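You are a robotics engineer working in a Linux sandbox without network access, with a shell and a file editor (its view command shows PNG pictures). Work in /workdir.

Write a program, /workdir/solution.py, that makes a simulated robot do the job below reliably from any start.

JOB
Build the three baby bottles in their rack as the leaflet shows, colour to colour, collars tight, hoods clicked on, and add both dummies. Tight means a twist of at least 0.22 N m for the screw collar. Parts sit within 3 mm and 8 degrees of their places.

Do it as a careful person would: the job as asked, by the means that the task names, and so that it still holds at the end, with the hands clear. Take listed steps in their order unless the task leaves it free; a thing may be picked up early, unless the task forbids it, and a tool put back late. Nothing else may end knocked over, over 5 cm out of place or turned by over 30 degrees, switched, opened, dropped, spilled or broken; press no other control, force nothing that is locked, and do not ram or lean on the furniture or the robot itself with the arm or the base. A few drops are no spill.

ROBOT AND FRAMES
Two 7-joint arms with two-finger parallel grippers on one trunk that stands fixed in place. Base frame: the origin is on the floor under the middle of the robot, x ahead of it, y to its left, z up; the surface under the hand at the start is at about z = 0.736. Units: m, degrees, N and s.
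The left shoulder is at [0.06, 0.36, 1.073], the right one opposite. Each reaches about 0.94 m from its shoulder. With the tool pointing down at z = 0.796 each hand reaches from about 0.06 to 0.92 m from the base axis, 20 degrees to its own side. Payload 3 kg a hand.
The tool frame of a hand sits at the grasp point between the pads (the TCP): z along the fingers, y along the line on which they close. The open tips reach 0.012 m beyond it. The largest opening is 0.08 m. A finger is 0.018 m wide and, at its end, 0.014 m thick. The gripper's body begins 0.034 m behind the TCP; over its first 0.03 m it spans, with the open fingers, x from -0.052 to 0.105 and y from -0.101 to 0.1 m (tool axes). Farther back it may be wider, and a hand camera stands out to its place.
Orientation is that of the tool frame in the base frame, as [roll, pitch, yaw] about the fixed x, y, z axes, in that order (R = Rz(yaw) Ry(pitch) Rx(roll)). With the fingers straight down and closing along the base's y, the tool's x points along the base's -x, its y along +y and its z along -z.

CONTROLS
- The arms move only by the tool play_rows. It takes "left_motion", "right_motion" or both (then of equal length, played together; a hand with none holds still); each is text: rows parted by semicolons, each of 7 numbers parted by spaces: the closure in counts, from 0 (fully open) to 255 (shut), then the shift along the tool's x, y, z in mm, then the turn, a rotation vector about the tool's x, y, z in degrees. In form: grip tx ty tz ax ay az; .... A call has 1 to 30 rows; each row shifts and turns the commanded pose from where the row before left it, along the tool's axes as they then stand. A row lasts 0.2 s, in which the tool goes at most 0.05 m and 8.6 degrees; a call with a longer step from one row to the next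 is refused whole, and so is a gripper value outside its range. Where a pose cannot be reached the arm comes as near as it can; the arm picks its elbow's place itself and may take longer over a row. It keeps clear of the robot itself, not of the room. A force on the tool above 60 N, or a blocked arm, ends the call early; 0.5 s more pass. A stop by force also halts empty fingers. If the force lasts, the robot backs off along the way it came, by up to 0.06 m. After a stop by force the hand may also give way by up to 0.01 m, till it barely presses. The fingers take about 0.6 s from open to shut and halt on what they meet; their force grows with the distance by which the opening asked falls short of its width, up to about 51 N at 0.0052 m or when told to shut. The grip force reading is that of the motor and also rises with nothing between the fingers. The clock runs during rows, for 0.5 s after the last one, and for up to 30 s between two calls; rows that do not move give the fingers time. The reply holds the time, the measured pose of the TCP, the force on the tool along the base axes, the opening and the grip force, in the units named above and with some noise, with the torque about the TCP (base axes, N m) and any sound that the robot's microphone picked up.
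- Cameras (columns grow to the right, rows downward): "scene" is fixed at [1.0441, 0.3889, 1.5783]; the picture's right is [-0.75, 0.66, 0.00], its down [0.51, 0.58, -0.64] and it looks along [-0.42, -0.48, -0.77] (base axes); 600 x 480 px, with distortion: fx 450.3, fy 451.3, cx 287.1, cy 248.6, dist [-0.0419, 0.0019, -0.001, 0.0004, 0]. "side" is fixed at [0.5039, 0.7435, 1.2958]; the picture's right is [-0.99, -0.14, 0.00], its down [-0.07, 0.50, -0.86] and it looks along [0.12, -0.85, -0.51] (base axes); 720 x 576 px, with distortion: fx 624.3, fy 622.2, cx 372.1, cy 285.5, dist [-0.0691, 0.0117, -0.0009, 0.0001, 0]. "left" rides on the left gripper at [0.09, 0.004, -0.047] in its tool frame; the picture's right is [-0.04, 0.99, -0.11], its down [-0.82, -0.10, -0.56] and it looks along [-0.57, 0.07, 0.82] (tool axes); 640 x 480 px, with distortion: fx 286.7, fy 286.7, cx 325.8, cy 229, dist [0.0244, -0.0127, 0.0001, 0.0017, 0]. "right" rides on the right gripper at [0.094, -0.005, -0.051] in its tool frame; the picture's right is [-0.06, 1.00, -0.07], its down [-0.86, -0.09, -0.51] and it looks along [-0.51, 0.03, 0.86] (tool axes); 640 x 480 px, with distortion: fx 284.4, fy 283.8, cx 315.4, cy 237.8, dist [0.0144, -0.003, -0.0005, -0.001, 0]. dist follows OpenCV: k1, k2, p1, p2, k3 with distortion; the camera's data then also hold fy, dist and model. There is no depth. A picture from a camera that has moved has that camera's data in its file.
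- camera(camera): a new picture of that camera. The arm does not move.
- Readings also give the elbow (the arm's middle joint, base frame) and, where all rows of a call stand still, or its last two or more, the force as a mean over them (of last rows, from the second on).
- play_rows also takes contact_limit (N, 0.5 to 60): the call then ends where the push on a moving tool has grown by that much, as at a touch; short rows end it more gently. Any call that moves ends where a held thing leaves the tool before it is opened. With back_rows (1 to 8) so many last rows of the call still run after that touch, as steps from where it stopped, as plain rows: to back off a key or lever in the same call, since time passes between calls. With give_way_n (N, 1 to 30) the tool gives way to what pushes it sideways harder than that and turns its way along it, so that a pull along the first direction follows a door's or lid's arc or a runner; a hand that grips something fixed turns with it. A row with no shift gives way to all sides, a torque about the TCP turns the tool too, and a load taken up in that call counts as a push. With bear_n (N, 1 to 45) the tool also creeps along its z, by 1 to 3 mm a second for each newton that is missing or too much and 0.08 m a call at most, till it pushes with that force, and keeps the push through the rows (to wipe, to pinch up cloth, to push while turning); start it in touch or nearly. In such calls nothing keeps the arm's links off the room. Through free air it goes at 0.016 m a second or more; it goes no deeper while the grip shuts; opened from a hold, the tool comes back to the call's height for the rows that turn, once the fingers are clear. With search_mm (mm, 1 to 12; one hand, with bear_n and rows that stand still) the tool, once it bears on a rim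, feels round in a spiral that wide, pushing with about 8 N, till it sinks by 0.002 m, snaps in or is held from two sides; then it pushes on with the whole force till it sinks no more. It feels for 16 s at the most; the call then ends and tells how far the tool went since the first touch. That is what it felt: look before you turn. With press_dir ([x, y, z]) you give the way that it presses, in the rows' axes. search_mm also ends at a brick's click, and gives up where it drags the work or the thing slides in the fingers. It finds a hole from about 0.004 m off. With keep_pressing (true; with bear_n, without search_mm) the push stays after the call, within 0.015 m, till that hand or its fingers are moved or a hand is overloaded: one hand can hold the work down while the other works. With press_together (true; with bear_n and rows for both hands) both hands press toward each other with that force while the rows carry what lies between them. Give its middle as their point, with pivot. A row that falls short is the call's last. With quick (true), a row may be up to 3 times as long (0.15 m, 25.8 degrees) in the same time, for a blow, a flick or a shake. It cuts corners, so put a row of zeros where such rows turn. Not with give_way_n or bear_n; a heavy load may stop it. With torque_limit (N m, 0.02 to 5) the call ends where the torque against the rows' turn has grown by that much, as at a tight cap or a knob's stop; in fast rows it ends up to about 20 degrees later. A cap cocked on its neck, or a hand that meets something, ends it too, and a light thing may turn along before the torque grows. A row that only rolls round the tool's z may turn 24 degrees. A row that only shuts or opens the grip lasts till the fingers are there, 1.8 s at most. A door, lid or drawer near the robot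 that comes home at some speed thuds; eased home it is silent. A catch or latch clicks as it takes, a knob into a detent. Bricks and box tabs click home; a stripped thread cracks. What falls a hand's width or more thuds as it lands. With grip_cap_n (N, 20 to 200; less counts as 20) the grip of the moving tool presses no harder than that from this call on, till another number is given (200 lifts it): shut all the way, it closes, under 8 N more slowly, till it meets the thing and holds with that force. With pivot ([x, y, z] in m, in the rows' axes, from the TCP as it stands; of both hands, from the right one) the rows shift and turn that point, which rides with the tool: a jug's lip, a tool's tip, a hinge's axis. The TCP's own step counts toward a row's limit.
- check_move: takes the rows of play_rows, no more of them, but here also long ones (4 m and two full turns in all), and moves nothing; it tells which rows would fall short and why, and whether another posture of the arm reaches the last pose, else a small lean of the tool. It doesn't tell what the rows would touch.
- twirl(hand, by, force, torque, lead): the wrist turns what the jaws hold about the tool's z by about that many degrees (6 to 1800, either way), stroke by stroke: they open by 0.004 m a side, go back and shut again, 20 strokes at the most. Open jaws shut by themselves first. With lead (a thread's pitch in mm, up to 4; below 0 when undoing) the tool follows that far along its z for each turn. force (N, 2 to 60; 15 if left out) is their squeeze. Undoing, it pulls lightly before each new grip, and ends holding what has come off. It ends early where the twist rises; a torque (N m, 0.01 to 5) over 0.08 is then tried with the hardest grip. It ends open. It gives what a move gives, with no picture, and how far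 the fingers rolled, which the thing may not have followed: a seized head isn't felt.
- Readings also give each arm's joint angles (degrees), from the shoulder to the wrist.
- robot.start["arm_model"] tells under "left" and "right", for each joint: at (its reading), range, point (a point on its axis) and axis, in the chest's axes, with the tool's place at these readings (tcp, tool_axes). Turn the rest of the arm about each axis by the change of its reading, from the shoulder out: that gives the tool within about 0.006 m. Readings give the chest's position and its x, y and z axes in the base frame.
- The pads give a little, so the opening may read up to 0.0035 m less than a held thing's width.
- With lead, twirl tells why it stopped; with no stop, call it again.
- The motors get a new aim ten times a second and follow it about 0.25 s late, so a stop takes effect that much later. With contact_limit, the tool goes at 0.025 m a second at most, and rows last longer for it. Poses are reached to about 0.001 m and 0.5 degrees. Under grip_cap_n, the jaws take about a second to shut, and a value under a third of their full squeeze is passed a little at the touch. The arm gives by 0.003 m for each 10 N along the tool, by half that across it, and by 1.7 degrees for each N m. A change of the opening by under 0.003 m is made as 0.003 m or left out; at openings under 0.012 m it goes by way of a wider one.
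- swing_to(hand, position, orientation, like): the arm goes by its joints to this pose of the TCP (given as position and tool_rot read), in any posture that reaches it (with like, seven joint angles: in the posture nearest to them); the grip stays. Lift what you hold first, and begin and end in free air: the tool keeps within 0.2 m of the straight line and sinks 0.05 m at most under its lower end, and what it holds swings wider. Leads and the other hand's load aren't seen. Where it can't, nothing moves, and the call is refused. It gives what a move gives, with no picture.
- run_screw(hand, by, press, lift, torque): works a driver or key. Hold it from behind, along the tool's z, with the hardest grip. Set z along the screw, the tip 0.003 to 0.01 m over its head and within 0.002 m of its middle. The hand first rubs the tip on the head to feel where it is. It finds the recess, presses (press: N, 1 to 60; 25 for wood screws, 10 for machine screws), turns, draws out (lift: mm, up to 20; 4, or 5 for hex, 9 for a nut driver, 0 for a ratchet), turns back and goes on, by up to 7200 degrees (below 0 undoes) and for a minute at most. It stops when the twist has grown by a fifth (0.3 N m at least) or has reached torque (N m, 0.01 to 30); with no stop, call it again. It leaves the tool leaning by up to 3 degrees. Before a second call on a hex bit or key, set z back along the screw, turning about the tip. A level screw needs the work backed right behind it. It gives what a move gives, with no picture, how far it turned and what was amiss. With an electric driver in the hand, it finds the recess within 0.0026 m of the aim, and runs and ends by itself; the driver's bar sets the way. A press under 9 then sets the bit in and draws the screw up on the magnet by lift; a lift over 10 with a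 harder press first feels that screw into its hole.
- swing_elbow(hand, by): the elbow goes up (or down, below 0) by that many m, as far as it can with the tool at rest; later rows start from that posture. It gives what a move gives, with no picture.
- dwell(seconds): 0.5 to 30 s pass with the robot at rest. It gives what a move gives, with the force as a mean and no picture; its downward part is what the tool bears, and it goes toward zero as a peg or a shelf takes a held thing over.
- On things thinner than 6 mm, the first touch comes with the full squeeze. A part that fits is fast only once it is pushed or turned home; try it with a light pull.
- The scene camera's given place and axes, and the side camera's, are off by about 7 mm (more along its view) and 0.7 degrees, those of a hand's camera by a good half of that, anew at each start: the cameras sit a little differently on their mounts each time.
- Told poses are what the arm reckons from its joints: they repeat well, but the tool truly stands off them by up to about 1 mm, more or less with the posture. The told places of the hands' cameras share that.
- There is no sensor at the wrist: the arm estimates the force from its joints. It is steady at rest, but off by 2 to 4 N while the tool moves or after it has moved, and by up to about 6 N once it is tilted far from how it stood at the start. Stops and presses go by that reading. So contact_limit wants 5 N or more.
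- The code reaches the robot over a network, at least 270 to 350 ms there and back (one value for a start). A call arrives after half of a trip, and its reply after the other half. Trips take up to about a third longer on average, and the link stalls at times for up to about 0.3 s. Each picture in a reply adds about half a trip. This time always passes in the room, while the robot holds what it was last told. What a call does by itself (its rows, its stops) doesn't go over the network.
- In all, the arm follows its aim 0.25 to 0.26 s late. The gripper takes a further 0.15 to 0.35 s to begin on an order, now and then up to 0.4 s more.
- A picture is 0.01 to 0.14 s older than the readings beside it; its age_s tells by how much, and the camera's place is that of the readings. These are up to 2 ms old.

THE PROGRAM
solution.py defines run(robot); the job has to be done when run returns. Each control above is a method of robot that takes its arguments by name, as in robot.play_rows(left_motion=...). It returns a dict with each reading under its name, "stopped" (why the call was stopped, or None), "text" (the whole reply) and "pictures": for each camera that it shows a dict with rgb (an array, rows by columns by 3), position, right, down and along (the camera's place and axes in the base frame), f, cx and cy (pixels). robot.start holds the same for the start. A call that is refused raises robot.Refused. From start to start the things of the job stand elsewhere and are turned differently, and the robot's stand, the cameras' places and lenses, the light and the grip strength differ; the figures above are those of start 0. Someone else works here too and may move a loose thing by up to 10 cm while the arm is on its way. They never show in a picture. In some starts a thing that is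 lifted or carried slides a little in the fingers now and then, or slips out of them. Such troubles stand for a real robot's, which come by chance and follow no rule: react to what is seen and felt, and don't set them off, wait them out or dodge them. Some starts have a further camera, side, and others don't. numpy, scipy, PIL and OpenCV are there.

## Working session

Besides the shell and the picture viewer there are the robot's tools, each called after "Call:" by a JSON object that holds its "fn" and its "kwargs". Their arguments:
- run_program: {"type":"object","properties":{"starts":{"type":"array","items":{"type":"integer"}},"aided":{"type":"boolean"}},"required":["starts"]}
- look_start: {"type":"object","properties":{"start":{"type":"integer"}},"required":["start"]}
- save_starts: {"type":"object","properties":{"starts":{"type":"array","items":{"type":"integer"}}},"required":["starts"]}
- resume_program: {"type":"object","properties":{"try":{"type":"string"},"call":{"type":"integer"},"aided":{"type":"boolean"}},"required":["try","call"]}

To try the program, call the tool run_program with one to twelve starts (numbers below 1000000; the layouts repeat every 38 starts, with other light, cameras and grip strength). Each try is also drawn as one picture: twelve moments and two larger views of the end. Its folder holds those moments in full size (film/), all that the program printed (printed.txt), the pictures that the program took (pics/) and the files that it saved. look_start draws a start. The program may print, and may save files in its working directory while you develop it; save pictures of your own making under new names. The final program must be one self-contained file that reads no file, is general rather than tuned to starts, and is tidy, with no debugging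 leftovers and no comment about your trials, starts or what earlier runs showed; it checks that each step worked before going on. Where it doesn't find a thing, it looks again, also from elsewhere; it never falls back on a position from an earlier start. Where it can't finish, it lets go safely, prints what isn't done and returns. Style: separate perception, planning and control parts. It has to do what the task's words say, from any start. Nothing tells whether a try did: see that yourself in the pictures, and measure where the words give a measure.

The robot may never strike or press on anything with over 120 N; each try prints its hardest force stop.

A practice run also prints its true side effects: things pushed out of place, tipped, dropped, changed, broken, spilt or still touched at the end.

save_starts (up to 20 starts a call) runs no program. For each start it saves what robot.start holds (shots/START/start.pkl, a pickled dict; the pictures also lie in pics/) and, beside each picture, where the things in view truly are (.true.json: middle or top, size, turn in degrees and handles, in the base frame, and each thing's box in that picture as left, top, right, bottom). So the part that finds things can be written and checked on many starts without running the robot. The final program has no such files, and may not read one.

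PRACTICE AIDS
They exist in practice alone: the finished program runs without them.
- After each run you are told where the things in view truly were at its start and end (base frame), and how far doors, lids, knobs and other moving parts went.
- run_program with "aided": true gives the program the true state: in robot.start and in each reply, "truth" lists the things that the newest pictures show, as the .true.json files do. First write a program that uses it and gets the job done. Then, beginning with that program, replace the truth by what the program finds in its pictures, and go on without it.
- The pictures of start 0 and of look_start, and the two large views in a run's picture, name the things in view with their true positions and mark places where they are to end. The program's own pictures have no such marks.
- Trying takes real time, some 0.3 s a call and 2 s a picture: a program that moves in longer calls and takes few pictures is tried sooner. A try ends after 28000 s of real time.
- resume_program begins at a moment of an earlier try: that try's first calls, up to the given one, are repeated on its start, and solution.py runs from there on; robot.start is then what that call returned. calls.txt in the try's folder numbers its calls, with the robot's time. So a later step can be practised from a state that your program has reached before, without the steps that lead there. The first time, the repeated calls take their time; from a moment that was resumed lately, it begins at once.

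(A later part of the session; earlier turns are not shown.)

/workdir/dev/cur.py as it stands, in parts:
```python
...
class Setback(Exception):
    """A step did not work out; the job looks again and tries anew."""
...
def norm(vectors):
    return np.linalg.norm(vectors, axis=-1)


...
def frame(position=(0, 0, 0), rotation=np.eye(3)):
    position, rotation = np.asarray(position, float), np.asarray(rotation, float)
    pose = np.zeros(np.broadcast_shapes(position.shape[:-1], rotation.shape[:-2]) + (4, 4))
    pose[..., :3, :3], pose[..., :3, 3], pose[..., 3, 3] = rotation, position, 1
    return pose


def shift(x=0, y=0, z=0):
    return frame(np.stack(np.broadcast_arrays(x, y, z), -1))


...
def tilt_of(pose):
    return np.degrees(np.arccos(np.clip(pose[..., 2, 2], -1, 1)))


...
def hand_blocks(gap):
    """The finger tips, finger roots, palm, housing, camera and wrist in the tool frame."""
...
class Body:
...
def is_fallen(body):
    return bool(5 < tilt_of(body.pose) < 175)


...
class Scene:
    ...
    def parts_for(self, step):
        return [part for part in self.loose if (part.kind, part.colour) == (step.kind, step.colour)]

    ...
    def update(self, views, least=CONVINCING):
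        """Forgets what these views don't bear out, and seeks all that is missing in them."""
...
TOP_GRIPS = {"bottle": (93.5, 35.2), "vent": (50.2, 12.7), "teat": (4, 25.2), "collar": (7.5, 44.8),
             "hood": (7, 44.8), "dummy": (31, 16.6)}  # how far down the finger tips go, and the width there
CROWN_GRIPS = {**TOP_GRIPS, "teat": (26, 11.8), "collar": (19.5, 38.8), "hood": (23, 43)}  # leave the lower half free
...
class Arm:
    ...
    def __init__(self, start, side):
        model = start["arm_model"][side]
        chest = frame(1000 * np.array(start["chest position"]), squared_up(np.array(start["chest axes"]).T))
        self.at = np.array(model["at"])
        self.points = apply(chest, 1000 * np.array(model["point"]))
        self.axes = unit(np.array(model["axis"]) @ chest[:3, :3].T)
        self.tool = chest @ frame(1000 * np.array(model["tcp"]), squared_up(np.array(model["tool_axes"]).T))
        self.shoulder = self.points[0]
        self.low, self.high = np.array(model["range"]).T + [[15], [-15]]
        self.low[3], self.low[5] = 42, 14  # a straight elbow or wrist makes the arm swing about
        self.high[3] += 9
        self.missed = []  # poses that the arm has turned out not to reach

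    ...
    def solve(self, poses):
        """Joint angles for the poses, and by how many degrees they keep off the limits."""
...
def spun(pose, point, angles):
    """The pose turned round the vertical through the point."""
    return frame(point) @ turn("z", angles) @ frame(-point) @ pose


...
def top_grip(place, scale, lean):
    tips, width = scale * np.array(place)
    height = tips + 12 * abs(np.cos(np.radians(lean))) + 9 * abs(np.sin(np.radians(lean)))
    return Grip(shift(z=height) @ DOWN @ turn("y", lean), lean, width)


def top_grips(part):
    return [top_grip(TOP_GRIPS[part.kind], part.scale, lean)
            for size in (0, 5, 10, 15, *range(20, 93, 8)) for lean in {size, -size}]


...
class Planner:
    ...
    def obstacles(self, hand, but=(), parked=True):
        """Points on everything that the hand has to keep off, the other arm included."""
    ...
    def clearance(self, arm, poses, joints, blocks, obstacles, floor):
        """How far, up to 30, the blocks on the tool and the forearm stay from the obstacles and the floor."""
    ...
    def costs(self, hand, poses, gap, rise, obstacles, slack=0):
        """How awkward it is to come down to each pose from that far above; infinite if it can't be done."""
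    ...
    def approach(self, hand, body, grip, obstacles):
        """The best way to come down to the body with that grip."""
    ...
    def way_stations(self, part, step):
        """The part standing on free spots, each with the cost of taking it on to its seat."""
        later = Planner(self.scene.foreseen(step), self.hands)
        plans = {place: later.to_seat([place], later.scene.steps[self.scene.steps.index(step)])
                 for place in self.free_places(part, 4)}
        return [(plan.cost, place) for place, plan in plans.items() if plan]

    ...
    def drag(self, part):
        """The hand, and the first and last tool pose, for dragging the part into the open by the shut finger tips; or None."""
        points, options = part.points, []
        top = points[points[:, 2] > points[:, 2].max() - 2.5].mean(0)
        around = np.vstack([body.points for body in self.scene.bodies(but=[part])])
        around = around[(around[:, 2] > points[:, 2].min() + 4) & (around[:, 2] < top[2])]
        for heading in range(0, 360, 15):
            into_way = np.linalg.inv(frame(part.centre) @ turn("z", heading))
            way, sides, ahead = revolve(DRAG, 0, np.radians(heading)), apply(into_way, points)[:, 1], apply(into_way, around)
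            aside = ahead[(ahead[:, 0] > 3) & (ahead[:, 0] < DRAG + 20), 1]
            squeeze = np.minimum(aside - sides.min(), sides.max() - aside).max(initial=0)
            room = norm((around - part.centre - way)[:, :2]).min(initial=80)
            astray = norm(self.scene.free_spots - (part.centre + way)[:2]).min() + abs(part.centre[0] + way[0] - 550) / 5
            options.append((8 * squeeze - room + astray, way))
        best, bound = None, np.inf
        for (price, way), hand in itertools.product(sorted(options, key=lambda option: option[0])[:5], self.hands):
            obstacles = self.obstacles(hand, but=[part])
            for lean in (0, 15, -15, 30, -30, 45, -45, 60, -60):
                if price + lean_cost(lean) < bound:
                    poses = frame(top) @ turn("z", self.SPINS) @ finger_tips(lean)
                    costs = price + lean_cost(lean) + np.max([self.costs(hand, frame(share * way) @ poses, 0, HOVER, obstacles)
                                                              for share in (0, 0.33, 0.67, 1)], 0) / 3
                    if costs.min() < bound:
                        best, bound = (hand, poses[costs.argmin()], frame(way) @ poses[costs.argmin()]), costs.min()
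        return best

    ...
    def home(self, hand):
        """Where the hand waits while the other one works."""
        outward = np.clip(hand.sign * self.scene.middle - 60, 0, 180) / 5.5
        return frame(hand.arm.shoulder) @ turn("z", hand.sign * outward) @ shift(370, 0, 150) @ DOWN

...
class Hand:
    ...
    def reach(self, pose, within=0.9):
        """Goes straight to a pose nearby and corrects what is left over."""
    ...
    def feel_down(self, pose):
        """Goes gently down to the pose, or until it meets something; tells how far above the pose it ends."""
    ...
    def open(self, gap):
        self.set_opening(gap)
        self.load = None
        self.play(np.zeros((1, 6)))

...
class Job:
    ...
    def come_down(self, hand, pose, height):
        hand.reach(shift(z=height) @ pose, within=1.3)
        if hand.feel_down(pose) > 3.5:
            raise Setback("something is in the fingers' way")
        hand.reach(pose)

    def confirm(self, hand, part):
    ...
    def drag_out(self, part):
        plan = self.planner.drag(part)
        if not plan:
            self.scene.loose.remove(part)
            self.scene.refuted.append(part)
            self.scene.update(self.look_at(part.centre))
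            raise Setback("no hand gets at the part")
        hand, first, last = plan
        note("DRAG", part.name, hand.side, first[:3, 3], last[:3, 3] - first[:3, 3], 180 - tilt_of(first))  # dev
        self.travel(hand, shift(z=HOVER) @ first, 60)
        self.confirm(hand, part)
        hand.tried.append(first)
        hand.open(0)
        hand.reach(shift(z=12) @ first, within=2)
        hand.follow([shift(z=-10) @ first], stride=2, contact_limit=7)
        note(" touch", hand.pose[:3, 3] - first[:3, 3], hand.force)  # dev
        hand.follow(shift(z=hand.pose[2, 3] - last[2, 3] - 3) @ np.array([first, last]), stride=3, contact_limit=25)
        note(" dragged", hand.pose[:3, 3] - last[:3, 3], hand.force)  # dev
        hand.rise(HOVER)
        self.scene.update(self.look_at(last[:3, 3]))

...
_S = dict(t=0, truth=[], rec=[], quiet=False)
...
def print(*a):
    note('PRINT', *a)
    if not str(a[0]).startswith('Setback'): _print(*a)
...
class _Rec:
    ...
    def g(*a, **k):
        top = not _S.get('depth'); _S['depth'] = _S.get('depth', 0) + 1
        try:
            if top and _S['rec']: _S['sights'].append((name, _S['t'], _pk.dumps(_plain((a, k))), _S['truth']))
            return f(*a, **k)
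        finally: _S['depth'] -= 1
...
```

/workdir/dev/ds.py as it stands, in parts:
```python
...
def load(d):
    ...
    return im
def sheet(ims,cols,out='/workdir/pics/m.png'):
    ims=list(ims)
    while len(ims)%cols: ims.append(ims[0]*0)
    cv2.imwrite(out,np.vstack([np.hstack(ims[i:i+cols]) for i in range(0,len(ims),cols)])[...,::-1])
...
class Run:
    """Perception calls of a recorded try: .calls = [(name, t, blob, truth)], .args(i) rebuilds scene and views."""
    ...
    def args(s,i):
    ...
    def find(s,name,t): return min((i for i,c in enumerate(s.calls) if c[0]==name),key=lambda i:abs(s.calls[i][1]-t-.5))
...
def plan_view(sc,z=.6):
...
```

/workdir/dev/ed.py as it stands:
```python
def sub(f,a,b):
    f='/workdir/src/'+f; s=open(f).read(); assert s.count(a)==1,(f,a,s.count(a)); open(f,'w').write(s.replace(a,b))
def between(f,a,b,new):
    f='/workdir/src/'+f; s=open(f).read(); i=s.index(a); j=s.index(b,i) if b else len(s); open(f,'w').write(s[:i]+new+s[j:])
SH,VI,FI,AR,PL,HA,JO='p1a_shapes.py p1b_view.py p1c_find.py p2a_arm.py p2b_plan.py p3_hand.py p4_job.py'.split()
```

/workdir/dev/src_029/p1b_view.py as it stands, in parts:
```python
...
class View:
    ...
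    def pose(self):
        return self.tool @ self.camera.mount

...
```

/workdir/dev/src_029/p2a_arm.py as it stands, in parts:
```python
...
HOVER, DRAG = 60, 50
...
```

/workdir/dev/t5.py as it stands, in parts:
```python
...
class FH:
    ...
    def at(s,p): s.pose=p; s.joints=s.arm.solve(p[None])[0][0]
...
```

```bash
cd /workdir/dev; export OMP_NUM_THREADS=1 OPENBLAS_NUM_THREADS=1; cat > k11.py <<'EOF'
from ds import *
from t5 import FH
cur._S['echo']=1
R=Run('029_start28'); i=R.find('update',600); (sc,views),k=R.args(i); cur._S['truth']=R.calls[i][3]; sc.update(views)
H=[FH(R.st,s,R.cams[s]) for s in ('left','right')]; pl=Planner(sc,H)
for h in H: h.at(pl.home(h))
step=sc.steps[10]; P=sc.parts_for(step); print([(p.name,p.centre,tilt_of(p.pose)) for p in sc.loose], sc.rack.centre, sc.strip.centre)
for h in H:
  ob=pl.obstacles(h,but=P)
  print(h.side,[(g.lean,round(pl.approach(h,P[0],g,ob).cost,0)) for g in top_grips(P[0]) if pl.approach(h,P[0],g,ob).cost<1e9])
  print(h.side,'free',[(g.lean,round(pl.approach(h,P[0],g,ob[:0]).cost,0)) for g in top_grips(P[0]) if pl.approach(h,P[0],g,ob[:0]).cost<1e9])
T=pl.way_stations(P[0],step); print([(c,p.centre) for c,p in T])
h=H[1]; ob=pl.obstacles(h,but=P)
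for c,p in T: print([(g.lean,round(pl.approach(h,p,g,ob).cost,0)) for g in top_grips(P[0]) if pl.approach(h,p,g,ob).cost<1e9])
cv2.imwrite('/workdir/pics/m.png',plan_view(sc))
EOF
time python3 k11.py
```

```text
   0  track dummy [-0.4 -0.4 0.8] 0.00 0.57
   0  track blue hood [0.1 -0.1 0.5] 0.00 0.62
   0 found green collar [921.3 -114.5 748.9] 0.00 0.66 stands true[0.7 -0.5 0.1] t0
[('dummy', array([ 546.16, -181.09,  758.6 ]), np.float64(0.0)), ('yellow hood', array([462.81, -21.86, 757.36]), np.float64(0.0)), ('green hood', array([478.  , 114.1 , 756.13]), np.float64(0.0)), ('yellow collar', array([543.45,  49.32, 748.92]), np.float64(0.0)), ('dummy', array([727.91, 186.97, 758.93]), np.float64(0.0)), ('blue hood', array([ 863.74, -202.57,  755.99]), np.float64(0.0)), ('green collar', array([ 921.28, -114.53,  748.94]), np.float64(0.0))] [581.64 265.55 754.54] [731.42   2.11 759.61]
left []
left free []
right []
right free []
[(np.float64(3.1847381209988472), array([580.  , -65.9 , 749.46])), (np.float64(12.783624111151585), array([440.  , 214.1 , 749.46])), (np.float64(4.090310752887747), array([620.  ,  -5.9 , 749.46])), (np.float64(3.145519052233919), array([ 520.  , -105.9 ,  749.46]))]
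[(0, np.float64(2.0)), (-5, np.float64(3.0)), (5, np.float64(1.0)), (10, np.float64(1.0)), (-10, np.float64(3.0)), (-15, np.float64(5.0)), (15, np.float64(1.0)), (20, np.float64(1.0)), (-20, np.float64(13.0)), (28, np.float64(1.0)), (36, np.float64(2.0)), (44, np.float64(8.0)), (52, np.float64(37.0))]
[(0, np.float64(0.0)), (-5, np.float64(1.0)), (5, np.float64(1.0)), (10, np.float64(1.0)), (-10, np.float64(4.0)), (-15, np.float64(6.0)), (15, np.float64(1.0)), (20, np.float64(1.0)), (-20, np.float64(17.0)), (28, np.float64(4.0)), (36, np.float64(6.0)), (44, np.float64(14.0)), (52, np.float64(43.0))]
[(0, np.float64(1.0)), (-5, np.float64(2.0)), (5, np.float64(1.0)), (10, np.float64(1.0)), (-10, np.float64(7.0)), (-15, np.float64(8.0)), (15, np.float64(1.0)), (20, np.float64(1.0)), (-20, np.float64(15.0)), (28, np.float64(1.0)), (36, np.float64(5.0)), (44, np.float64(15.0)), (52, np.float64(39.0))]
[(0, np.float64(6.0)), (-5, np.float64(7.0)), (5, np.float64(4.0)), (10, np.float64(1.0)), (-10, np.float64(5.0)), (-15, np.float64(7.0)), (15, np.float64(1.0)), (20, np.float64(2.0)), (-20, np.float64(14.0)), (28, np.float64(2.0)), (36, np.float64(4.0)), (44, np.float64(13.0)), (52, np.float64(36.0))]
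real	0m8.513s
user	0m8.314s
sys	0m0.167s
```

View /workdir/pics/m.png

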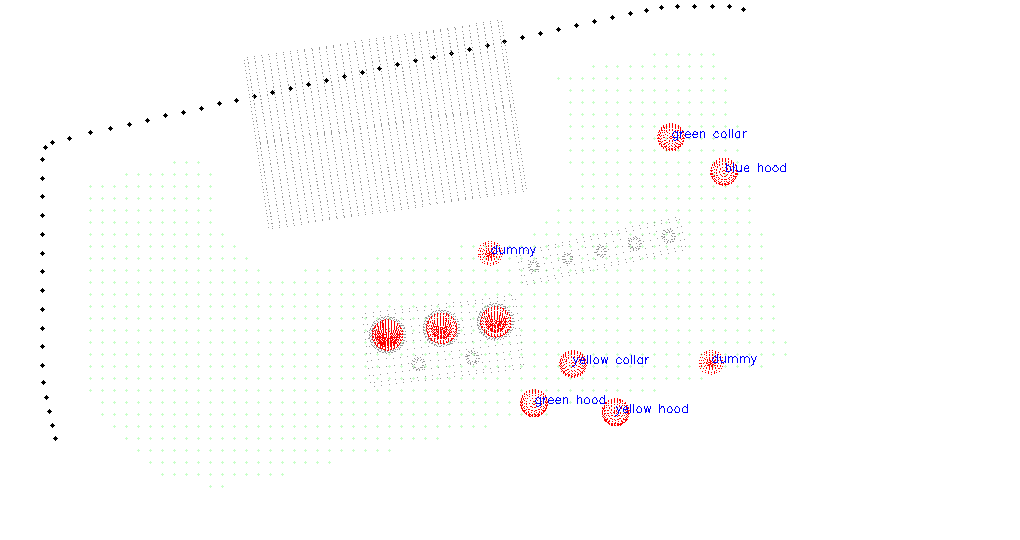

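```bash
cd /workdir/dev; export OMP_NUM_THREADS=1 OPENBLAS_NUM_THREADS=1; cat > k12.py <<'EOF'
from ds import *
from t5 import FH
R=Run('029_start28'); i=R.find('update',600); (sc,views),k=R.args(i); cur._S['truth']=R.calls[i][3]; sc.update(views)
H=[FH(R.st,s,R.cams[s]) for s in ('left','right')]; pl=Planner(sc,H)
for h in H: h.at(pl.home(h))
step=sc.steps[10]; P=sc.parts_for(step); b=P[0]; h=H[1]
print(h.arm.shoulder,h.arm.low,h.arm.high, R.st['arm_model']['right']['range'])
for name,place in (('top',TOP_GRIPS['collar']),('crown',CROWN_GRIPS['collar'])):
  for lean in (20,28,36,44,52,60,68):
    g=top_grip(place,b.scale,lean)
    poses=spun(b.pose,b.centre,pl.SPINS)@g.pose
    j,sp=h.arm.solve(poses); j2,sp2=h.arm.solve(shift(z=60)@poses); k=sp.argmax()
    print(name,lean,sp[k].round(1),sp2[k].round(1),j[k],pl.clearance(h.arm,poses[k:k+1],j[k:k+1],hand_blocks(55),np.zeros((0,3)),sc.level))
# reach map per kind
for kind in TOP_GRIPS:
    out=[]
    for name,place in (('top',TOP_GRIPS[kind]),('crown',CROWN_GRIPS[kind])):
        best=None
        for d in range(760,1050,10):
            b=Body(kind,shift(h.arm.shoulder[0]+d*.96,h.arm.shoulder[1]+d*.28,sc.level),sc.rack.scale)
            c=[(pl.approach(h,b,top_grip(place,b.scale,l),np.zeros((0,3))).cost,l) for l in range(20,69,8)]
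            if min(c)[0]<1e9: best=(d,min(c))
        out.append(best)
    print(kind,out)
EOF
time python3 k12.py
```

```text
[  60.  -360.  1073.1] [-149.  -84. -149.   42. -149.   14. -194.] [149.  84. 149. 168. 149. 164. 104.] [[-164.0, 164.0], [-99.0, 99.0], [-164.0, 164.0], [6.0, 174.0], [-164.0, 164.0], [-33.0, 179.0], [-209.0, 119.0]]
top 20 -90.0 -90.0 [ 15.52  78.49   0.    47.44   6.98 106.9   13.14] [27.04]
top 28 -90.0 -90.0 [-11.75  30.31   0.   184.   131.57 156.86  88.69] [25.54]
top 36 -90.0 -90.0 [ 40.11  60.03   0.   109.4  261.45 188.01 -27.28] [-40.09]
top 44 -90.0 -90.0 [ -3.82 113.07   0.    34.    94.63 195.05 120.84] [-268.3]
top 52 -90.0 -90.0 [ 44.95 136.94   0.    34.   171.9  232.82 110.42] [-395.67]
top 60 -90.0 -90.0 [-11.82  89.13   0.   124.   126.7  198.67 103.52] [-206.7]
top 68 -90.0 -90.0 [  -9.16  106.57    0.     64.    200.79  228.53 -167.86] [-285.17]
crown 20 -90.0 -90.0 [   3.33  122.89    0.     34.    199.58  212.75 -169.66] [-325.17]
crown 28 -90.0 -90.0 [ 221.61  292.3     0.     64.    -19.2   264.66 -157.72] [30.]
crown 36 -90.0 -90.0 [  41.48  175.27    0.     34.    244.55  114.17 -119.73] [-453.09]
crown 44 -90.0 -90.0 [ -46.02  113.78    0.     85.47  220.17  215.83 -183.75] [-326.45]
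crown 52 -90.0 -90.0 [  -3.8   125.64    0.     34.    231.9   213.61 -189.86] [-362.9]
crown 60 -90.0 -90.0 [  -4.69   96.19    0.     64.    233.16  222.92 -196.81] [-229.33]
crown 68 -90.0 -90.0 [ -52.58  102.51    0.    124.    233.11  108.98 -204.53] [-256.42]
bottle [(910, (np.float64(63.28976708729731), 52)), (910, (np.float64(63.28976708729731), 52))]
vent [(900, (np.float64(74.50815927525615), 44)), (900, (np.float64(74.50815927525615), 44))]
teat [(880, (np.float64(66.5999628616001), 36)), (890, (np.float64(55.682505377363434), 44))]
collar [(880, (np.float64(49.62961132521204), 36)), (890, (np.float64(72.92910573584466), 44))]
hood [(880, (np.float64(51.894217431655015), 36)), (890, (np.float64(69.44040316145211), 44))]
dummy [(890, (np.float64(38.31285368854302), 44)), (890, (np.float64(38.31285368854302), 44))]
real	0m39.675s
user	0m39.474s
sys	0m0.127s
```

```bash
cd /workdir; for r in runs/02[3469]_start*; do n=$(basename $r); awk '/ found / {if (t=="") t=$1; if ($1>t+5) print "'$n'", $0}' $r/notes.txt 2>/dev/null | cut -c1-110; done | awk '{print}' | head -120
```

```text
023_start0  929 found green hood [685.2 51.3 758.1] 89.0 0.53
023_start0 1109 found green hood [471.5 -98.1 759.5] 94.3 0.31
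023_start0 1180 found green hood [474.1 -103.0 755.8] 0.00 0.30
023_start0 1340 found green hood [742.9 -48.3 755.4] 0.00 0.47
023_start10 1072 found yellow hood [461.3 14.2 749.9] 0.00 0.66
023_start10 1222 found dummy [499.9 -585.0 746.7] 61.0 0.57
023_start2  291 found vent [376.9 -331.3 750.6] 77.9 0.44
023_start35  291 found vent [410.6 -20.5 774.7] 0.00 0.54
023_start35  686 found green collar [765.3 -358.2 757.5] 0.00 0.58
023_start4  916 found blue hood [622.1 37.5 763.4] 0.00 0.52
023_start4 1290 found blue hood [614.3 46.7 763.5] 0.00 0.54
024_start3  311 found vent [713.9 6.5 758.3] 76.0 0.36 leans true[-0.9 -0.5 -0.3] t75
024_start3  699 found blue collar [621.5 20.9 763.1] 67.3 0.34 leans true[-0.5 -0.9 0.9] t66
024_start5  263 found vent [712.4 -59.5 752.0] 75.2 0.33 leans true[0.6 -2.5 -1.0] t75
024_start5  345 found vent [656.7 -315.4 751.0] 74.9 0.43 lies true[-0.7 1.4 -0.0] t75
024_start5  537 found teat [575.5 261.2 757.7] 0.00 0.54 stands true[0.5 0.8 -0.7] t0
024_start5  689 found blue collar [873.2 -11.0 754.2] 180.0 0.49 lies true[-0.2 0.0 -0.2] t180
024_start5 1071 found green hood [723.0 35.9 757.5] 0.00 0.60 stands true[1.0 -0.9 0.5] t0
024_start5 1210 found dummy [588.8 249.7 754.5] 59.7 0.64 lies true[0.2 1.3 -1.5] t59
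024_start6  276 found vent [682.9 -257.3 751.5] 75.2 0.41 leans true[-0.9 0.3 -1.5] t75
024_start6  786 found green collar [584.3 -495.3 750.7] 0.00 0.62 stands true[-1.3 0.3 0.3] t0
024_start6 1019 found green hood [592.0 -246.9 757.1] 180.0 0.50 lies true[-2.0 -0.1 0.9] t180
024_start6 1019 found dummy [605.1 -400.7 753.3] 58.3 0.39 leans true[-0.1 0.7 -0.3] t59
024_start6 1063 found green hood [585.5 -275.8 760.0] 112.3 0.34 leans true[-0.5 0.8 -1.0] t113
024_start6 1127 found green hood [513.1 113.6 759.3] 113.1 0.52 lies true[-1.1 0.4 -0.3] t113
024_start6 1243 found green hood [515.4 128.2 757.2] 0.00 0.63 stands true[-0.4 -0.2 0.8] t0
024_start6 1339 found dummy [799.0 -133.5 755.2] 60.3 0.65 lies true[1.0 0.5 -2.2] t59
024_start7  243 found vent [736.2 127.2 747.4] 75.8 0.39 leans true[-0.2 -0.2 -0.4] t75
024_start7  579 found teat [644.5 259.7 744.6] 109.2 0.46 lies true[-0.5 -0.7 -0.6] t110
024_start7  786 found teat [570.9 -129.1 753.8] 0.00 0.55 stands true[1.1 0.1 -0.8] t0
024_start7 1301 found dummy [538.9 -50.5 749.2] 58.9 0.46 lies true[0.1 -0.5 -0.2] t59
024_start7 1381 found dummy [446.6 165.8 749.7] 59.5 0.64 lies true[0.4 0.2 -0.7] t59
024_start7 1530 found yellow collar [712.2 28.0 746.4] 180.0 0.32 leans 
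024_start7 1574 found yellow collar [755.5 14.6 746.5] 180.0 0.44 lies 
024_start7 1609 found yellow collar [756.6 62.1 746.4] 180.0 0.37 leans 
024_start7 1677 found yellow collar [758.7 108.4 746.4] 180.0 0.42 lies 
024_start7 1714 found yellow collar [757.4 62.6 746.6] 180.0 0.41 leans 
024_start8  150 found blue bottle [503.6 203.1 768.6] 90.3 0.67 lies true[-1.6 -2.1 -0.6] t90
024_start8  217 found blue bottle [462.5 239.6 797.7] 0.00 0.69 stands true[-0.5 0.4 -1.7] t0
024_start8  368 found vent [438.6 28.0 762.7] 74.9 0.43 lies true[0.4 -0.0 -0.7] t75
024_start8  599 found teat [623.1 172.2 762.1] 0.00 0.61 stands true[-0.1 -0.2 -0.1] t0
024_start8  813 found green collar [536.6 -126.9 756.5] 0.00 0.55 stands true[0.4 -0.1 -0.5] t0
024_start8 1107 found blue hood [494.3 -13.5 770.0] 0.00 0.44 stands true[-0.3 -0.5 0.0] t0
024_start8 1163 found blue hood [494.4 -13.8 769.8] 0.00 0.56 stands true[-0.4 -0.2 0.2] t0
024_start8 1213 found blue hood [494.5 -13.7 769.8] 0.00 0.56 stands true[-0.5 -0.3 0.2] t0
024_start8 1262 found blue hood [494.6 -13.7 769.6] 0.00 0.55 stands true[-0.6 -0.3 0.4] t0
024_start8 1313 found blue hood [494.5 -13.5 769.9] 0.00 0.55 stands true[-0.5 -0.5 0.1] t0
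024_start8 1364 found blue hood [494.5 -13.8 769.8] 0.00 0.56 stands true[-0.5 -0.2 0.2] t0
024_start8 1604 found blue hood [494.2 -48.7 769.5] 19.2 0.47 leans true[-0.2 -0.3 0.5] t20
024_start9  213 found yellow bottle [621.1 -7.9 808.6] 43.9 0.29 leans true[-0.1 -1.1 -0.6] t46
024_start9  306 found yellow bottle [622.6 -8.0 808.2] 43.1 0.31 leans true[-1.6 -1.0 -0.2] t46
024_start9  520 found vent [743.3 -211.2 777.3] 180.0 0.29 leans 
024_start9  720 found vent [660.7 -18.8 764.0] 85.1 0.29 leans true[0.3 -0.2 -1.0] t84
026_start12  196 found yellow bottle [400.6 372.1 771.8] 0.00 0.49 stands true[0.4 -5.1 23.2] t0
026_start12  196 found green bottle [683.0 348.0 774.1] 0.00 0.42 stands true[-4.0 -3.0 20.9] t0
026_start12  196 found green hood [521.9 -101.7 743.2] 0.00 0.34 leans true[-1.9 2.7 20.8] t0
026_start12  196 found vent [377.9 -43.6 754.5] 0.00 0.33 leans true[2.1 0.6 19.5] t0
026_start12  196 found teat [604.2 278.9 738.6] 0.00 0.33 leans true[-1.2 -2.9 24.4] t0
026_start12  196 found vent [628.0 -295.2 749.7] 180.0 0.24 leans 
026_start12  196 found vent [640.7 -322.4 756.8] 0.00 0.23 leans true[-5.7 7.4 22.2] t0
026_start12  196 found blue collar [354.0 -159.9 734.0] 0.00 0.17 leans 
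026_start12  196 found blue bottle [358.9 -157.9 771.0] 0.00 0.16 leans 
026_start12  253 found vent [634.1 -190.6 742.3] 163.0 0.32 leans 
026_start12  253 found blue hood [356.0 -155.0 743.3] 0.00 0.30 leans true[-0.0 -2.0 20.7] t0
026_start12  253 found blue collar [536.1 -239.2 733.2] 0.00 0.30 leans true[-3.1 0.2 23.8] t0
026_start12  354 found blue collar [532.4 -240.3 736.4] 0.00 0.43 stands true[0.6 1.3 20.6] t0
026_start12  354 found blue hood [358.4 -162.6 739.8] 83.1 0.33 leans true[-2.4 5.6 24.2] t0
026_start12  354 found teat [680.0 149.8 738.2] 0.00 0.32 leans true[-2.0 -0.8 24.8] t0
026_start12  354 found vent [640.0 -316.9 748.8] 0.00 0.30 leans 
026_start12  354 found blue bottle [479.4 297.9 771.9] 0.52 0.29 leans true[0.6 -2.9 23.1] t0
026_start12  354 found green collar [456.0 -227.8 733.6] 180.0 0.28 leans true[1.0 4.8 23.4] t0
026_start12  354 found vent [376.6 -44.4 750.3] 0.00 0.27 leans true[3.4 1.4 23.7] t0
026_start12  354 found vent [627.0 -238.2 749.7] 180.0 0.24 leans 
026_start12  511 found vent [638.3 -317.7 757.6] 0.00 0.24 leans true[-3.3 2.7 21.4] t0
026_start12  511 found vent [627.0 -240.2 749.7] 180.0 0.24 leans 
026_start12  511 found blue hood [358.0 -161.4 741.4] 88.8 0.23 leans true[-2.0 4.4 22.6] t0
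026_start12  511 found teat [679.8 150.2 737.6] 0.00 0.22 leans true[-1.8 -1.2 25.4] t0
026_start12  511 found vent [627.2 -190.7 748.3] 180.0 0.22 leans 
026_start12  654 found green bottle [682.7 348.0 774.3] 0.00 0.41 leans true[-3.7 -3.0 20.7] t0
026_start12  654 found green hood [521.0 -100.5 739.3] 0.00 0.31 leans true[-1.0 1.5 24.7] t0
026_start12  654 found dummy [484.5 -336.2 746.0] 0.00 0.28 leans true[-1.5 5.2 19.0] t0
026_start12  654 found vent [628.4 -298.3 749.1] 180.0 0.27 leans 
026_start12  654 found vent [637.2 -318.0 767.3] 1.49 0.24 leans true[-2.2 3.0 11.7] t0
026_start12  654 found blue hood [353.6 -162.0 739.2] 91.3 0.22 leans true[2.4 5.0 24.8] t0
026_start12  804 found green bottle [681.5 348.2 774.6] 0.00 0.40 leans true[-2.5 -3.2 20.4] t0
026_start12  804 found vent [379.0 -43.1 753.3] 0.00 0.28 leans true[1.0 0.1 20.7] t0
026_start12  804 found green hood [519.2 -101.2 742.4] 94.8 0.19 leans true[0.8 2.2 21.6] t0
026_start12  953 found green bottle [681.6 346.7 771.2] 0.00 0.35 leans true[-2.6 -1.7 23.8] t0
026_start12  953 found blue bottle [479.9 298.3 775.7] 0.00 0.27 leans true[0.1 -3.3 19.3] t0
026_start12  953 found vent [631.7 -134.0 749.3] 180.0 0.23 leans 
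026_start12  953 found blue hood [358.3 -161.5 740.1] 87.0 0.23 leans true[-2.3 4.5 23.9] t0
026_start12  953 found green hood [519.6 -101.1 742.1] 90.0 0.18 leans true[0.4 2.1 21.9] t0
026_start12 1082 found green bottle [579.0 124.8 777.0] 180.0 0.37 leans 
026_start12 1146 found vent [517.2 143.5 748.7] 0.00 0.33 leans 
026_start12 1243 found yellow bottle [400.3 372.4 771.5] 0.00 0.49 stands true[0.7 -5.4 23.5] t0
026_start12 1243 found teat [508.0 465.3 738.5] 0.00 0.47 stands true[-2.0 -4.3 24.5] t0
026_start12 1243 found blue hood [353.0 -160.2 738.7] 0.00 0.37 leans true[3.0 3.2 25.3] t0
026_start12 1243 found yellow collar [662.0 1.7 732.4] 0.00 0.34 leans 
026_start12 1243 found teat [605.1 278.3 738.9] 0.00 0.33 leans true[-2.1 -2.3 24.1] t0
026_start12 1243 found green hood [521.0 -101.0 743.4] 0.00 0.32 leans true[-1.0 2.0 20.6] t0
026_start12 1243 found vent [377.8 -43.6 752.4] 0.78 0.31 leans true[2.2 0.6 21.6] t0
026_start12 1243 found green bottle [683.0 347.7 774.3] 0.00 0.25 leans true[-4.0 -2.7 20.7] t0
026_start12 1304 found teat [678.5 140.8 730.3] 113.7 0.40 leans 
026_start12 1392 found teat [679.3 149.9 738.6] 0.00 0.33 leans true[-1.3 -0.9 24.4] t0
026_start12 1392 found vent [378.8 -43.0 753.1] 0.00 0.28 leans true[1.2 -0.0 20.9] t0
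026_start12 1392 found green collar [455.0 -228.2 732.4] 180.0 0.25 leans true[2.0 5.2 24.6] t0
026_start12 1392 found blue bottle [466.7 296.3 774.8] 0.00 0.24 leans true[0.3 -1.3 20.2] t0
026_start12 1392 found green bottle [681.7 348.8 771.2] 0.00 0.24 leans true[-2.7 -2.8 23.8] t0
026_start12 1392 found dummy [482.3 -336.1 745.9] 0.00 0.22 leans true[0.7 5.1 19.1] t0
026_start12 1523 found green bottle [558.0 104.7 770.7] 180.0 0.18 leans 
026_start12 1587 found teat [603.8 274.7 729.9] 149.7 0.31 leans 
026_start12 1689 found yellow collar [662.0 1.7 732.4] 0.00 0.34 leans 
026_start12 1689 found teat [604.3 278.8 738.7] 0.00 0.33 leans true[-1.3 -2.8 24.3] t0
026_start12 1689 found teat [682.2 151.6 734.9] 0.00 0.31 leans true[-4.2 -2.6 28.1] t0
026_start12 1689 found green hood [521.6 -101.2 743.2] 2.09 0.23 leans true[-1.6 2.2 20.8] t0
026_start12 1689 found green bottle [518.8 -102.6 770.2] 180.0 0.15 leans 
026_start12 1753 found blue hood [359.2 -154.8 747.5] 85.5 0.34 leans true[-3.2 -2.2 16.5] t0
026_start12 1816 found teat [595.5 279.8 732.4] 160.6 0.40 leans 
026_start12 1816 found green bottle [546.8 129.8 760.4] 119.5 0.37 leans 
026_start12 1816 found yellow hood [428.8 123.2 743.4] 0.00 0.34 leans 
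```

```bash
cd /workdir/dev; export OMP_NUM_THREADS=1 OPENBLAS_NUM_THREADS=1; cat > k13.py <<'EOF'
import pickle,glob,numpy as np
D=[]
for d in sorted(glob.glob('/workdir/runs/02[69]_start*')):
    try: st,rec=pickle.load(open(d+'/rec.pkl','rb'))
    except Exception: continue
    rec=[r for r in rec if r[0]=='play_rows']
    for i,(n,k,r) in enumerate(rec):
        if k.get('grip_cap_n')==22:
            s='left' if 'left_motion' in k else 'right'
            j=i-1
            while j>i-4 and 'contact_limit' not in rec[j][1]: j-=1
            while 'contact_limit' in rec[j][1] or 'contact_limit' in rec[j-1][1]: j-=1
            a,b,c=[rec[q][2][s+'_force'][2] for q in (j,i-1,i)]
            D.append((b-a,c-a,b,d[-11:],r['time_s'],str(r['stopped'])[:80]))
D.sort(); A=np.array([x[:3] for x in D]); print(len(D),A.mean(0),A.std(0))
for x in D[-12:]: print(x)
print([x for x in D if x[5]!='None'])
EOF
python3 k13.py
```

```text
375 [-0.00613333 -0.096       0.6696    ] [1.36490868 1.14046073 1.4575719 ]
(2.0, 2.1, 3.9, '029_start29', 163.9, 'None')
(2.1, 2.1999999999999997, -0.3, '029_start33', 231.0, 'None')
(2.2, 1.9, 1.0, '026_start19', 133.3, 'None')
(2.4, 2.5, 1.5, '026_start19', 804.7, 'None')
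(2.4, 2.5, 2.3, '026_start16', 434.4, 'None')
(2.5, 0.2, 2.7, '029_start28', 467.5, 'None')
(2.8, 3.0, 1.8, '029_start37', 1027.0, 'None')
(2.8000000000000003, 1.4, 2.2, '029_start37', 1105.9, 'None')
(3.1, 3.2, 0.6, '026_start14', 426.9, 'None')
(3.3, 3.2, 1.7, '029_start26', 1594.5, 'None')
(6.2, -2.1999999999999997, 8.5, '029_start26', 1701.2, 'None')
(14.5, -0.8, 13.5, '029_start33', 684.2, 'stopped in row 1 (left hand): the force on the tool passed its limit at 91 N (th')
[(14.5, -0.8, 13.5, '029_start33', 684.2, 'stopped in row 1 (left hand): the force on the tool passed its limit at 91 N (th')]
```

```bash
cd /workdir/dev; export OMP_NUM_THREADS=1 OPENBLAS_NUM_THREADS=1; cat > e40.py <<'EOF'
from ed import *
sub(JO,'''        if hand.feel_down(pose) > 3.5:
            raise Setback("something is in the fingers' way")
        hand.reach(pose)
''','''        free = hand.force[2]
        if hand.feel_down(pose) < 3.5:
            hand.reach(pose)
        if hand.pose[2, 3] > pose[2, 3] + 3.5 or hand.force[2] > free + 8:
            raise Setback("something is in the fingers' way")
''')
sub(PL,'''        """The hand, and the first and last tool pose, for dragging the part into the open by the shut finger tips; or None."""
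        points, options = part.points, []
        top = points[points[:, 2] > points[:, 2].max() - 2.5].mean(0)
''','''        """The hand, its opening and its first and last pose for dragging the part into the open by the finger tips; or None."""
        points, options = part.points, []
        crest = points[points[:, 2] > points[:, 2].max() - 2.5]
        top = crest.mean(0)
        gap = 0 if is_fallen(part) else max(0, 2 * norm(crest - top).max() - 22)  # so that the tips straddle a hole
''')
sub(PL,'''@ poses, 0, HOVER, obstacles)
                                                              for share''','''@ poses, gap, HOVER, obstacles)
                                                              for share''')
sub(PL,"(hand, poses[costs.argmin()], frame(way)","(hand, gap, poses[costs.argmin()], frame(way)")
sub(JO,"hand, first, last = plan","hand, gap, first, last = plan")
sub(JO,'''        hand.open(0)
        hand.reach(shift(z=12) @ first''','''        hand.open(gap)
        hand.reach(shift(z=12) @ first''')
EOF
python3 e40.py; cat ../src/p1b_view.py
```

```text
# ----------------------------------------------------------------------------------------------
# Perception
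# ----------------------------------------------------------------------------------------------

CHROMAS = np.float32([(-0.46, -0.29), (-0.22, 0.33), (0.4, 0.45), (0.39, 0.27), (0.23, -0.1), (-0.11, -0.045),
                      (0, 0), (-0.32, -0.03)])  # from BLUE to TABLE, under white light
CONVINCING = 0.28  # the likeness from which a thing counts as seen
FINGER, OUTSIDE = 1, 2  # what may cover a pixel
TABLE_LEVEL = 738  # only a first guess; the rack tells the true height


def camera_pose(picture):
    return frame(1000 * np.array(picture["position"]),
                 squared_up(np.array([picture["right"], picture["down"], picture["along"]]).T))


def chroma(rgb):
    """Hue and saturation as a point in a plane."""
    return rgb @ np.float32([[1, 0], [-0.5, 0.866], [-0.5, -0.866]]) / (rgb.max(-1, keepdims=True) + 8)


def sample(image, pixels):
    count = pixels.size // 2
    sheet = np.resize(np.float32(pixels), (count // 64 + 1, 64, 2))
    values = cv2.remap(image, sheet, None, cv2.INTER_CUBIC, borderMode=cv2.BORDER_REPLICATE)
    return values.reshape(-1, 3)[:count].reshape(pixels.shape[:-1] + (3,))


class Camera:
    """A hand camera; its true mount and its colour cast are measured on the rack."""

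    def __init__(self, picture, tool):
        self.told_mount = self.mount = np.linalg.inv(tool) @ camera_pose(picture)
        self.focal = np.array([picture["f"], picture.get("fy", picture["f"])])
        self.middle = np.array([picture["cx"], picture["cy"]])
        self.distortion = np.array(picture.get("dist", np.zeros(5)))
        self.size = np.array(picture["rgb"].shape[1::-1])
        self.gains, self.chromas = np.ones(3, np.float32), CHROMAS.copy()

    def balance(self, white, table):
        self.gains = np.float32(white.mean() / white)
        shades = chroma(table * self.gains)
        self.chromas[TABLE] = np.median(shades[shades[:, 0] <= np.percentile(shades[:, 0], 50)], 0)

    def classify(self, image):
        """For each pixel, how likely each colour from BLUE to DARK is, from 0 to 255."""
        steps = np.arange(-100, 101) / 100
        likelihood = np.exp(-norm(combinations(steps, steps).T[:, None] - self.chromas) / 0.025)
        chances = likelihood / (likelihood.sum(1, keepdims=True) + 3e-5)
        chances = np.column_stack([chances, chances[:, GREY] + chances[:, WHITE]]).reshape(201, 201, -1)
        shade, value = np.int32(100.5 + 100 * chroma(image * self.gains)), image.max(-1)
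        dark = (2.5 - 4 * value / np.median(value)).clip(0, 1)
        return np.dstack([np.uint8(255 * chances)[shade[..., 0], shade[..., 1]], np.uint8(255 * dark)])

    def project(self, points):
        flat = points[..., :2] / np.maximum(points[..., 2:], 1)
        square = np.minimum((flat ** 2).sum(-1, keepdims=True), 2.5)
        radial, skew = self.distortion[:2], self.distortion[[3, 2]]
        stretch = 1 + square * (radial[0] + square * radial[1]) + 2 * (flat.clip(-2, 2) @ skew)[..., None]
        return (flat * stretch + square * skew) * self.focal + self.middle


def edge_layers(image):
    """For each pixel, how clearly an edge runs in each of twelve directions, from 0 to 255."""
    right, down = (cv2.Sobel(image, -1, *order, scale=0.25) for order in ((1, 0), (0, 1)))
    xx, xy, yy = (product.sum(-1) for product in (right * right, right * down, down * down))
    layers, grain = [], 25 + 3 * np.median(xx + yy)
    for cosine, sine in np.float32(revolve(1, 0, np.arange(12) * np.pi / 12)[:, :2]):
        along = xx * cosine ** 2 + 2 * xy * cosine * sine + yy * sine ** 2
        layers.append(np.uint8(255 * ((xx + yy - 4 * along) / (xx + yy + 2 * along + grain)).clip(0, 1)))
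    return np.dstack(layers)


class View:
    def __init__(self, camera, picture, gap):
        self.camera, self.gap, self.fingers = camera, gap, hand_blocks(gap)[:5]
        self.tool = camera_pose(picture) @ np.linalg.inv(camera.told_mount)
        self.image = cv2.GaussianBlur(np.float32(picture["rgb"]), (0, 0), 0.7)
        self.edges = edge_layers(self.image)
        self.develop()

    def develop(self):
        """Works out what depends on the camera's calibration: the colours, and what the fingers cover."""
        self.paints = self.camera.classify(self.image)
        self.covered = np.pad(np.zeros(self.camera.size[::-1] - 8, np.uint8), 4, constant_values=OUTSIDE)
        for block in self.fingers:
            corners = apply(np.linalg.inv(self.camera.mount), combinations(*(block.spans + [-1, 1])).T)
            cv2.fillConvexPoly(self.covered[4:-4, 4:-4], cv2.convexHull(np.int32(self.camera.project(corners) - 4)), FINGER)

    @property
    def pose(self):
        return self.tool @ self.camera.mount

    @property
    def eye(self):
        return self.pose[:3, 3]

    def project(self, points):
        pose = self.pose
        return self.camera.project((points - pose[:3, 3]) @ pose[:3, :3])

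    def cells(self, pixels):
        cells = (pixels + 0.5).clip(0, self.camera.size - 1).astype(int)
        return cells[..., 1], cells[..., 0]

    def shows(self, points, others=()):
        cover = self.covered[self.cells(self.project(points))]
        shown, in_hand = cover == 0, (cover == FINGER) & (norm(points - self.tool[:3, 3]) < 45)
        if in_hand.any():
            local = apply(np.linalg.inv(self.tool), points[in_hand])
            shown[in_hand] = ~np.any([block.hides(local, self.camera.mount[:3, 3]) for block in self.fingers], 0)
        for other in others:
            shown[shown] = ~other.hides(points[shown], self.eye)
        return shown

    def colours(self, points):
        return sample(self.image, self.project(points)).clip(0)

    def pixels_per_mm(self, point):
        return self.camera.focal[0] / max(30, (point - self.eye) @ self.pose[:3, 2])

    def outline(self, body, others):
        outline = body.shape.outline(body.local(self.eye))
        return outline[:, self.shows(apply(body.placing, outline[0]), others)]

    def edges_along(self, outline, slide=0):
        """For each outline point, slid by that many pixels: how clearly the picture has that edge, from 0 to 1."""
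        pixels, ahead = self.project(outline)
        directions = np.round(np.arctan2(*(ahead - pixels).T[::-1]) * 12 / np.pi).astype(int) % 12
        return self.edges[(*self.cells(pixels + slide), directions)] / np.float32(255)

    def edges_near(self, outline, reach):
        """For each outline point: the nearest edge in the picture, its normal and its weight."""
        pixels, ahead = self.project(outline)
        along = unit(ahead - pixels)
        normals = along[:, ::-1] * [1, -1]
        offsets = np.arange(-np.ceil(2 * reach + 1.5), np.ceil(2 * reach + 1.5) + 0.1, 0.5)
        line = pixels[:, None] + offsets[:, None] * normals[:, None]
        profile = sum(sample(self.image, line + aside * along[:, None]) for aside in (-1, 0, 1)) / 3
        slope = norm(profile[:, 2:] - profile[:, :-2])
        before, here, after = slope[:, :-2], slope[:, 1:-1], slope[:, 2:]
        merit = (here >= before) * (here > after) * here / (here + 8) * np.exp(-(offsets[2:-2] / reach) ** 2 / 2)
        best = np.arange(len(pixels)), merit.argmax(1)
        bend = np.minimum(before[best] - 2 * here[best] + after[best], -1e-3)
        offset = offsets[2:-2][best[1]] + (0.25 * (before[best] - after[best]) / bend).clip(-0.5, 0.5)
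        return pixels + offset[:, None] * normals, normals, (merit[best] > 0) / (1 + 36 / (here[best] ** 2 + 1e-6))


def fit(build, spread, views, reaches, others=()):
    """The body build(values) whose outline lies best on the pictures' edges.

    The values are expected within about +-spread; reaches tells, round by round, how far to seek an edge.
    """
    spread = np.array(spread, float)
    values, nudges = np.zeros(len(spread)), np.diag(spread)[spread > 0]
    for reach in reaches:
        body, sights, trust, width = build(values), [], [], []
        for view in views:
            outline = view.outline(body, others)
            if outline.shape[1] > 8:
                pixels = max(1, reach * view.pixels_per_mm(body.centre))
                edges, normals, weights = view.edges_near(apply(body.placing, outline), pixels)
                sights.append((view, outline[0], edges, normals))
                trust.extend(weights)
                width.extend([pixels / 2] * len(weights))
        if not sights:
            break

        def misses(trial):
            placing = build(trial).placing
            return np.concatenate([((view.project(apply(placing, points)) - edges) * normals).sum(1)
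                                   for view, points, edges, normals in sights])

        miss = misses(values)
        slopes = np.array([misses(values + nudge / 100) - miss for nudge in nudges]) * 100
        step = np.zeros(len(nudges))
        for _ in range(4):
            weighted = slopes * trust / (1 + ((miss + step @ slopes) / width) ** 2)
            step = -np.linalg.solve(weighted @ slopes.T + 5 * np.eye(len(step)),
                                    weighted @ miss + 5 * values[spread > 0] / spread[spread > 0])
        values = values + step @ nudges
    return build(values)


def refine(body, spread, views, reaches, others=(), about=None):
    """Fits the body's pose; spread bounds its shifts and turns in the frame 'about' (else round its centre)."""
    about = frame(body.centre) if about is None else about
    back = np.linalg.inv(about)
    return fit(lambda values: body.moved(about @ motion(values) @ back), spread, views, reaches, others)


def edge_match(body, views, others=(), shifts=np.zeros(3)):
    """The share of the body's outline that runs along edges in the pictures."""
    right, total = 0, 20
    for view in views:
        outline = apply(body.placing, view.outline(body, others))
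        slide = view.project(body.centre + shifts) - view.project(body.centre)
        right += view.edges_along(outline, slide[..., None, :]).sum(-1)
        total += outline.shape[1]
    return right / total


def exposure(body, views, others):
    """The share of the body's outline that nothing hides."""
    return np.mean([view.outline(body, others).size / body.shape.outline(body.local(view.eye)).size for view in views])


def covers(body, beneath, views, others):
    """Whether the edges that only the body has show more clearly than those which it would hide on the thing beneath."""
    own, hidden = [0], [0]
    for view in views:
        upper, lower = (apply(thing.placing, view.outline(thing, [other for other in others if other is not thing]))
                        for thing in (body, beneath))
        apart = norm(view.project(upper[0])[:, None] - view.project(lower[0])) > 2 * view.pixels_per_mm(body.centre)
        own.extend(view.edges_along(upper[:, apart.all(1)]))
        hidden.extend(view.edges_along(lower[:, apart.all(0) & body.hides(lower[0], view.eye)]))
    note(" covers", body.name, np.mean(own), np.mean(hidden))  # dev
    return np.mean(own) > 1.2 * np.mean(hidden)


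def paint_match(body, views, others=(), shifts=np.zeros(3)):
    """The share of the body's visible skin that has its proper colour; small patches count for more."""
    right, total, points = 0, 1e-6, body.points
    paints = np.where(body.shape.paints == OWN, body.colour, body.shape.paints)
    for view in views:
        facing = (body.shape.normals * unit(body.local(view.eye) - body.shape.points)).sum(1)
        seen = np.flatnonzero((facing > 0.1) & (paints != ANY))
        seen = seen[view.shows(points[seen], [body, *others])]
        weights = facing[seen] / np.sqrt(np.bincount(paints[seen], facing[seen])[paints[seen]] + 3)
        slide = view.project(body.centre + shifts) - view.project(body.centre)
        right += view.paints[(*view.cells(view.project(points[seen]) + slide[..., None, :]), paints[seen])] @ weights
        total += 255 * weights.sum()
    return right / total


def likeness(body, views, others=(), shifts=np.zeros(3)):
    weight = 0.5 if body.kind == "bottle" else 1  # its band is see-through and pales when seen aslant
    return edge_match(body, views, others, shifts) * paint_match(body, views, others, shifts) ** weight


def slid(body, distance, lifts, views, others=()):
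    """The likeness and the body after it is slid, and raised by one of the lifts, to where it matches best."""
    steps = np.arange(-distance, distance + 0.1, 2)
    shifts = combinations(steps, steps, lifts).T
    scores = likeness(body, views, others, shifts)
    return scores.max(), body.moved(frame(shifts[scores.argmax()]))


class Chart:
    """What several views agree on over a patch of the table."""
    CELL = 5

    def __init__(self, views, middle, half_sizes):
        self.views = views
        self.cells = np.stack(np.meshgrid(*[at + np.arange(-half, half + 1, self.CELL)
                                            for at, half in zip(middle, half_sizes)], indexing="ij"), -1)

    def votes(self, level):
        """For each cell at that height: the votes for each colour, and how many views cast them."""
        points = np.insert(self.cells.reshape(-1, 2), 2, level, 1)
        votes, voters = np.zeros((len(points), DARK + 1)), np.zeros(len(points))
        for view in self.views:
            shown = np.flatnonzero(norm(points - view.eye) < 640)
            shown = shown[view.shows(points[shown])]
            votes[shown] += view.paints[view.cells(view.project(points[shown]))] / 255
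            voters[shown] += 1
        return votes.reshape(self.cells.shape[:2] + (-1,)), voters.reshape(self.cells.shape[:2] + (1,))

    def colours(self, level):
        votes, voters = self.votes(level)
        return votes / (voters + 0.5)

    def bare(self, level):
        """1 where some view has seen the bare table."""
        votes, voters = self.votes(level)
        return (votes[..., TABLE] / (0.6 + 0.25 * voters[..., 0])).clip(0, 1)

    def best_place(self, marks, yaws, level):
        """The pose at which the marks (layer, points) gather the most."""
        best = []
        for yaw in yaws:
            score = 0
            for layer, points in marks:
                stencil = np.zeros((121, 121))
                np.add.at(stencil, tuple(np.int32(apply(turn("z", yaw), points)[:, :2].T / self.CELL + 60.5)), 1)
                score = score + cv2.filter2D(layer, -1, stencil / len(points), borderType=cv2.BORDER_CONSTANT)
            best.append((score.max(), yaw, *self.cells.reshape(-1, 2)[score.argmax()]))
        _, yaw, x, y = max(best)
        return shift(x, y, level) @ turn("z", yaw)

    def peaks(self, level, colours):
        """For each of these colours, the strength and place of its blobs, the strongest first."""
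        heights = level + np.arange(8, 165, 11)
        volume, peaks = np.stack([self.colours(height) for height in heights], 2) if colours else None, {}
        for colour in colours:
            blobs = ndimage.gaussian_filter(volume[..., colour], (2.2, 2.2, 0.4) if colour <= YELLOW else (1.5, 1.5, 0.4))
            tops = np.argwhere((blobs == ndimage.maximum_filter(blobs, (7, 7, 5))) & (blobs > 0.18))
            peaks[colour] = sorted(((blobs[row, column, layer], np.append(self.cells[row, column], heights[layer]))
                                    for row, column, layer in tops), key=lambda peak: -peak[0])
        return peaks


def patch(x_span, y_span):
    return combinations(evenly(*x_span, 5), evenly(*y_span, 5), [0]).T


def border(half_length, half_width):
    points = patch((-half_length - 15, half_length + 15), (-half_width - 15, half_width + 15))
    return points[(abs(points[:, :2]) > [half_length, half_width]).any(1)]


def spot_rack(chart, level):
    plate, rings = chart.colours(level + PLATE), chart.colours(level + 20)
    marks = [(rings[..., colour], at + revolve(np.array([[24], [28], [32]]), 0, np.arange(40) / 6.37).reshape(-1, 3))
             for colour, at in RINGS.items()]
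    marks += [(plate[..., WHITE], patch((-115, 115), (-55, -10))), (plate[..., TABLE], border(135, 66))]
    return Body("rack", chart.best_place(marks, range(0, 360, 5), level))


def resized(body, values):
    return replace(body, pose=body.pose @ shift(*values[:3]) @ turn("z", values[3]), scale=body.scale + values[4])


def calibrate(rack, views, cameras):
    """Fits the rack's pose and size together with the cameras' mounts; the best of several first guesses wins."""
    def build(guess, values):
        for camera, change in zip(cameras, values[5:].reshape(-1, 6)):
            camera.mount = camera.told_mount @ motion(change)
        return resized(guess, values)

    views, results = [view for view in views if norm(view.eye - rack.centre) < 540], []
    for level, scale in [(rack.pose[2, 3], rack.scale), *itertools.product((TABLE_LEVEL - 7, TABLE_LEVEL + 9), (0.95, 1.06))]:
        guess = replace(rack.moved(shift(z=level - rack.pose[2, 3])), scale=scale)
        fitted = fit(partial(build, guess), [10, 10, 10, 4, 0.06] + [4, 4, 6, 0.5, 0.5, 0.5] * len(cameras), views,
                     (9, 9, 6, 6, 4, 3, 2, 1.5, 1, 1))
        results.append((edge_match(fitted, views), fitted, [camera.mount for camera in cameras]))
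    _, rack, mounts = max(results, key=lambda result: result[0])
    note(" calibrated", rack.centre, rack.scale, np.array([100 * result[0] for result in results]))  # dev
    for camera, mount in zip(cameras, mounts):
        camera.mount = mount
    return rack
```

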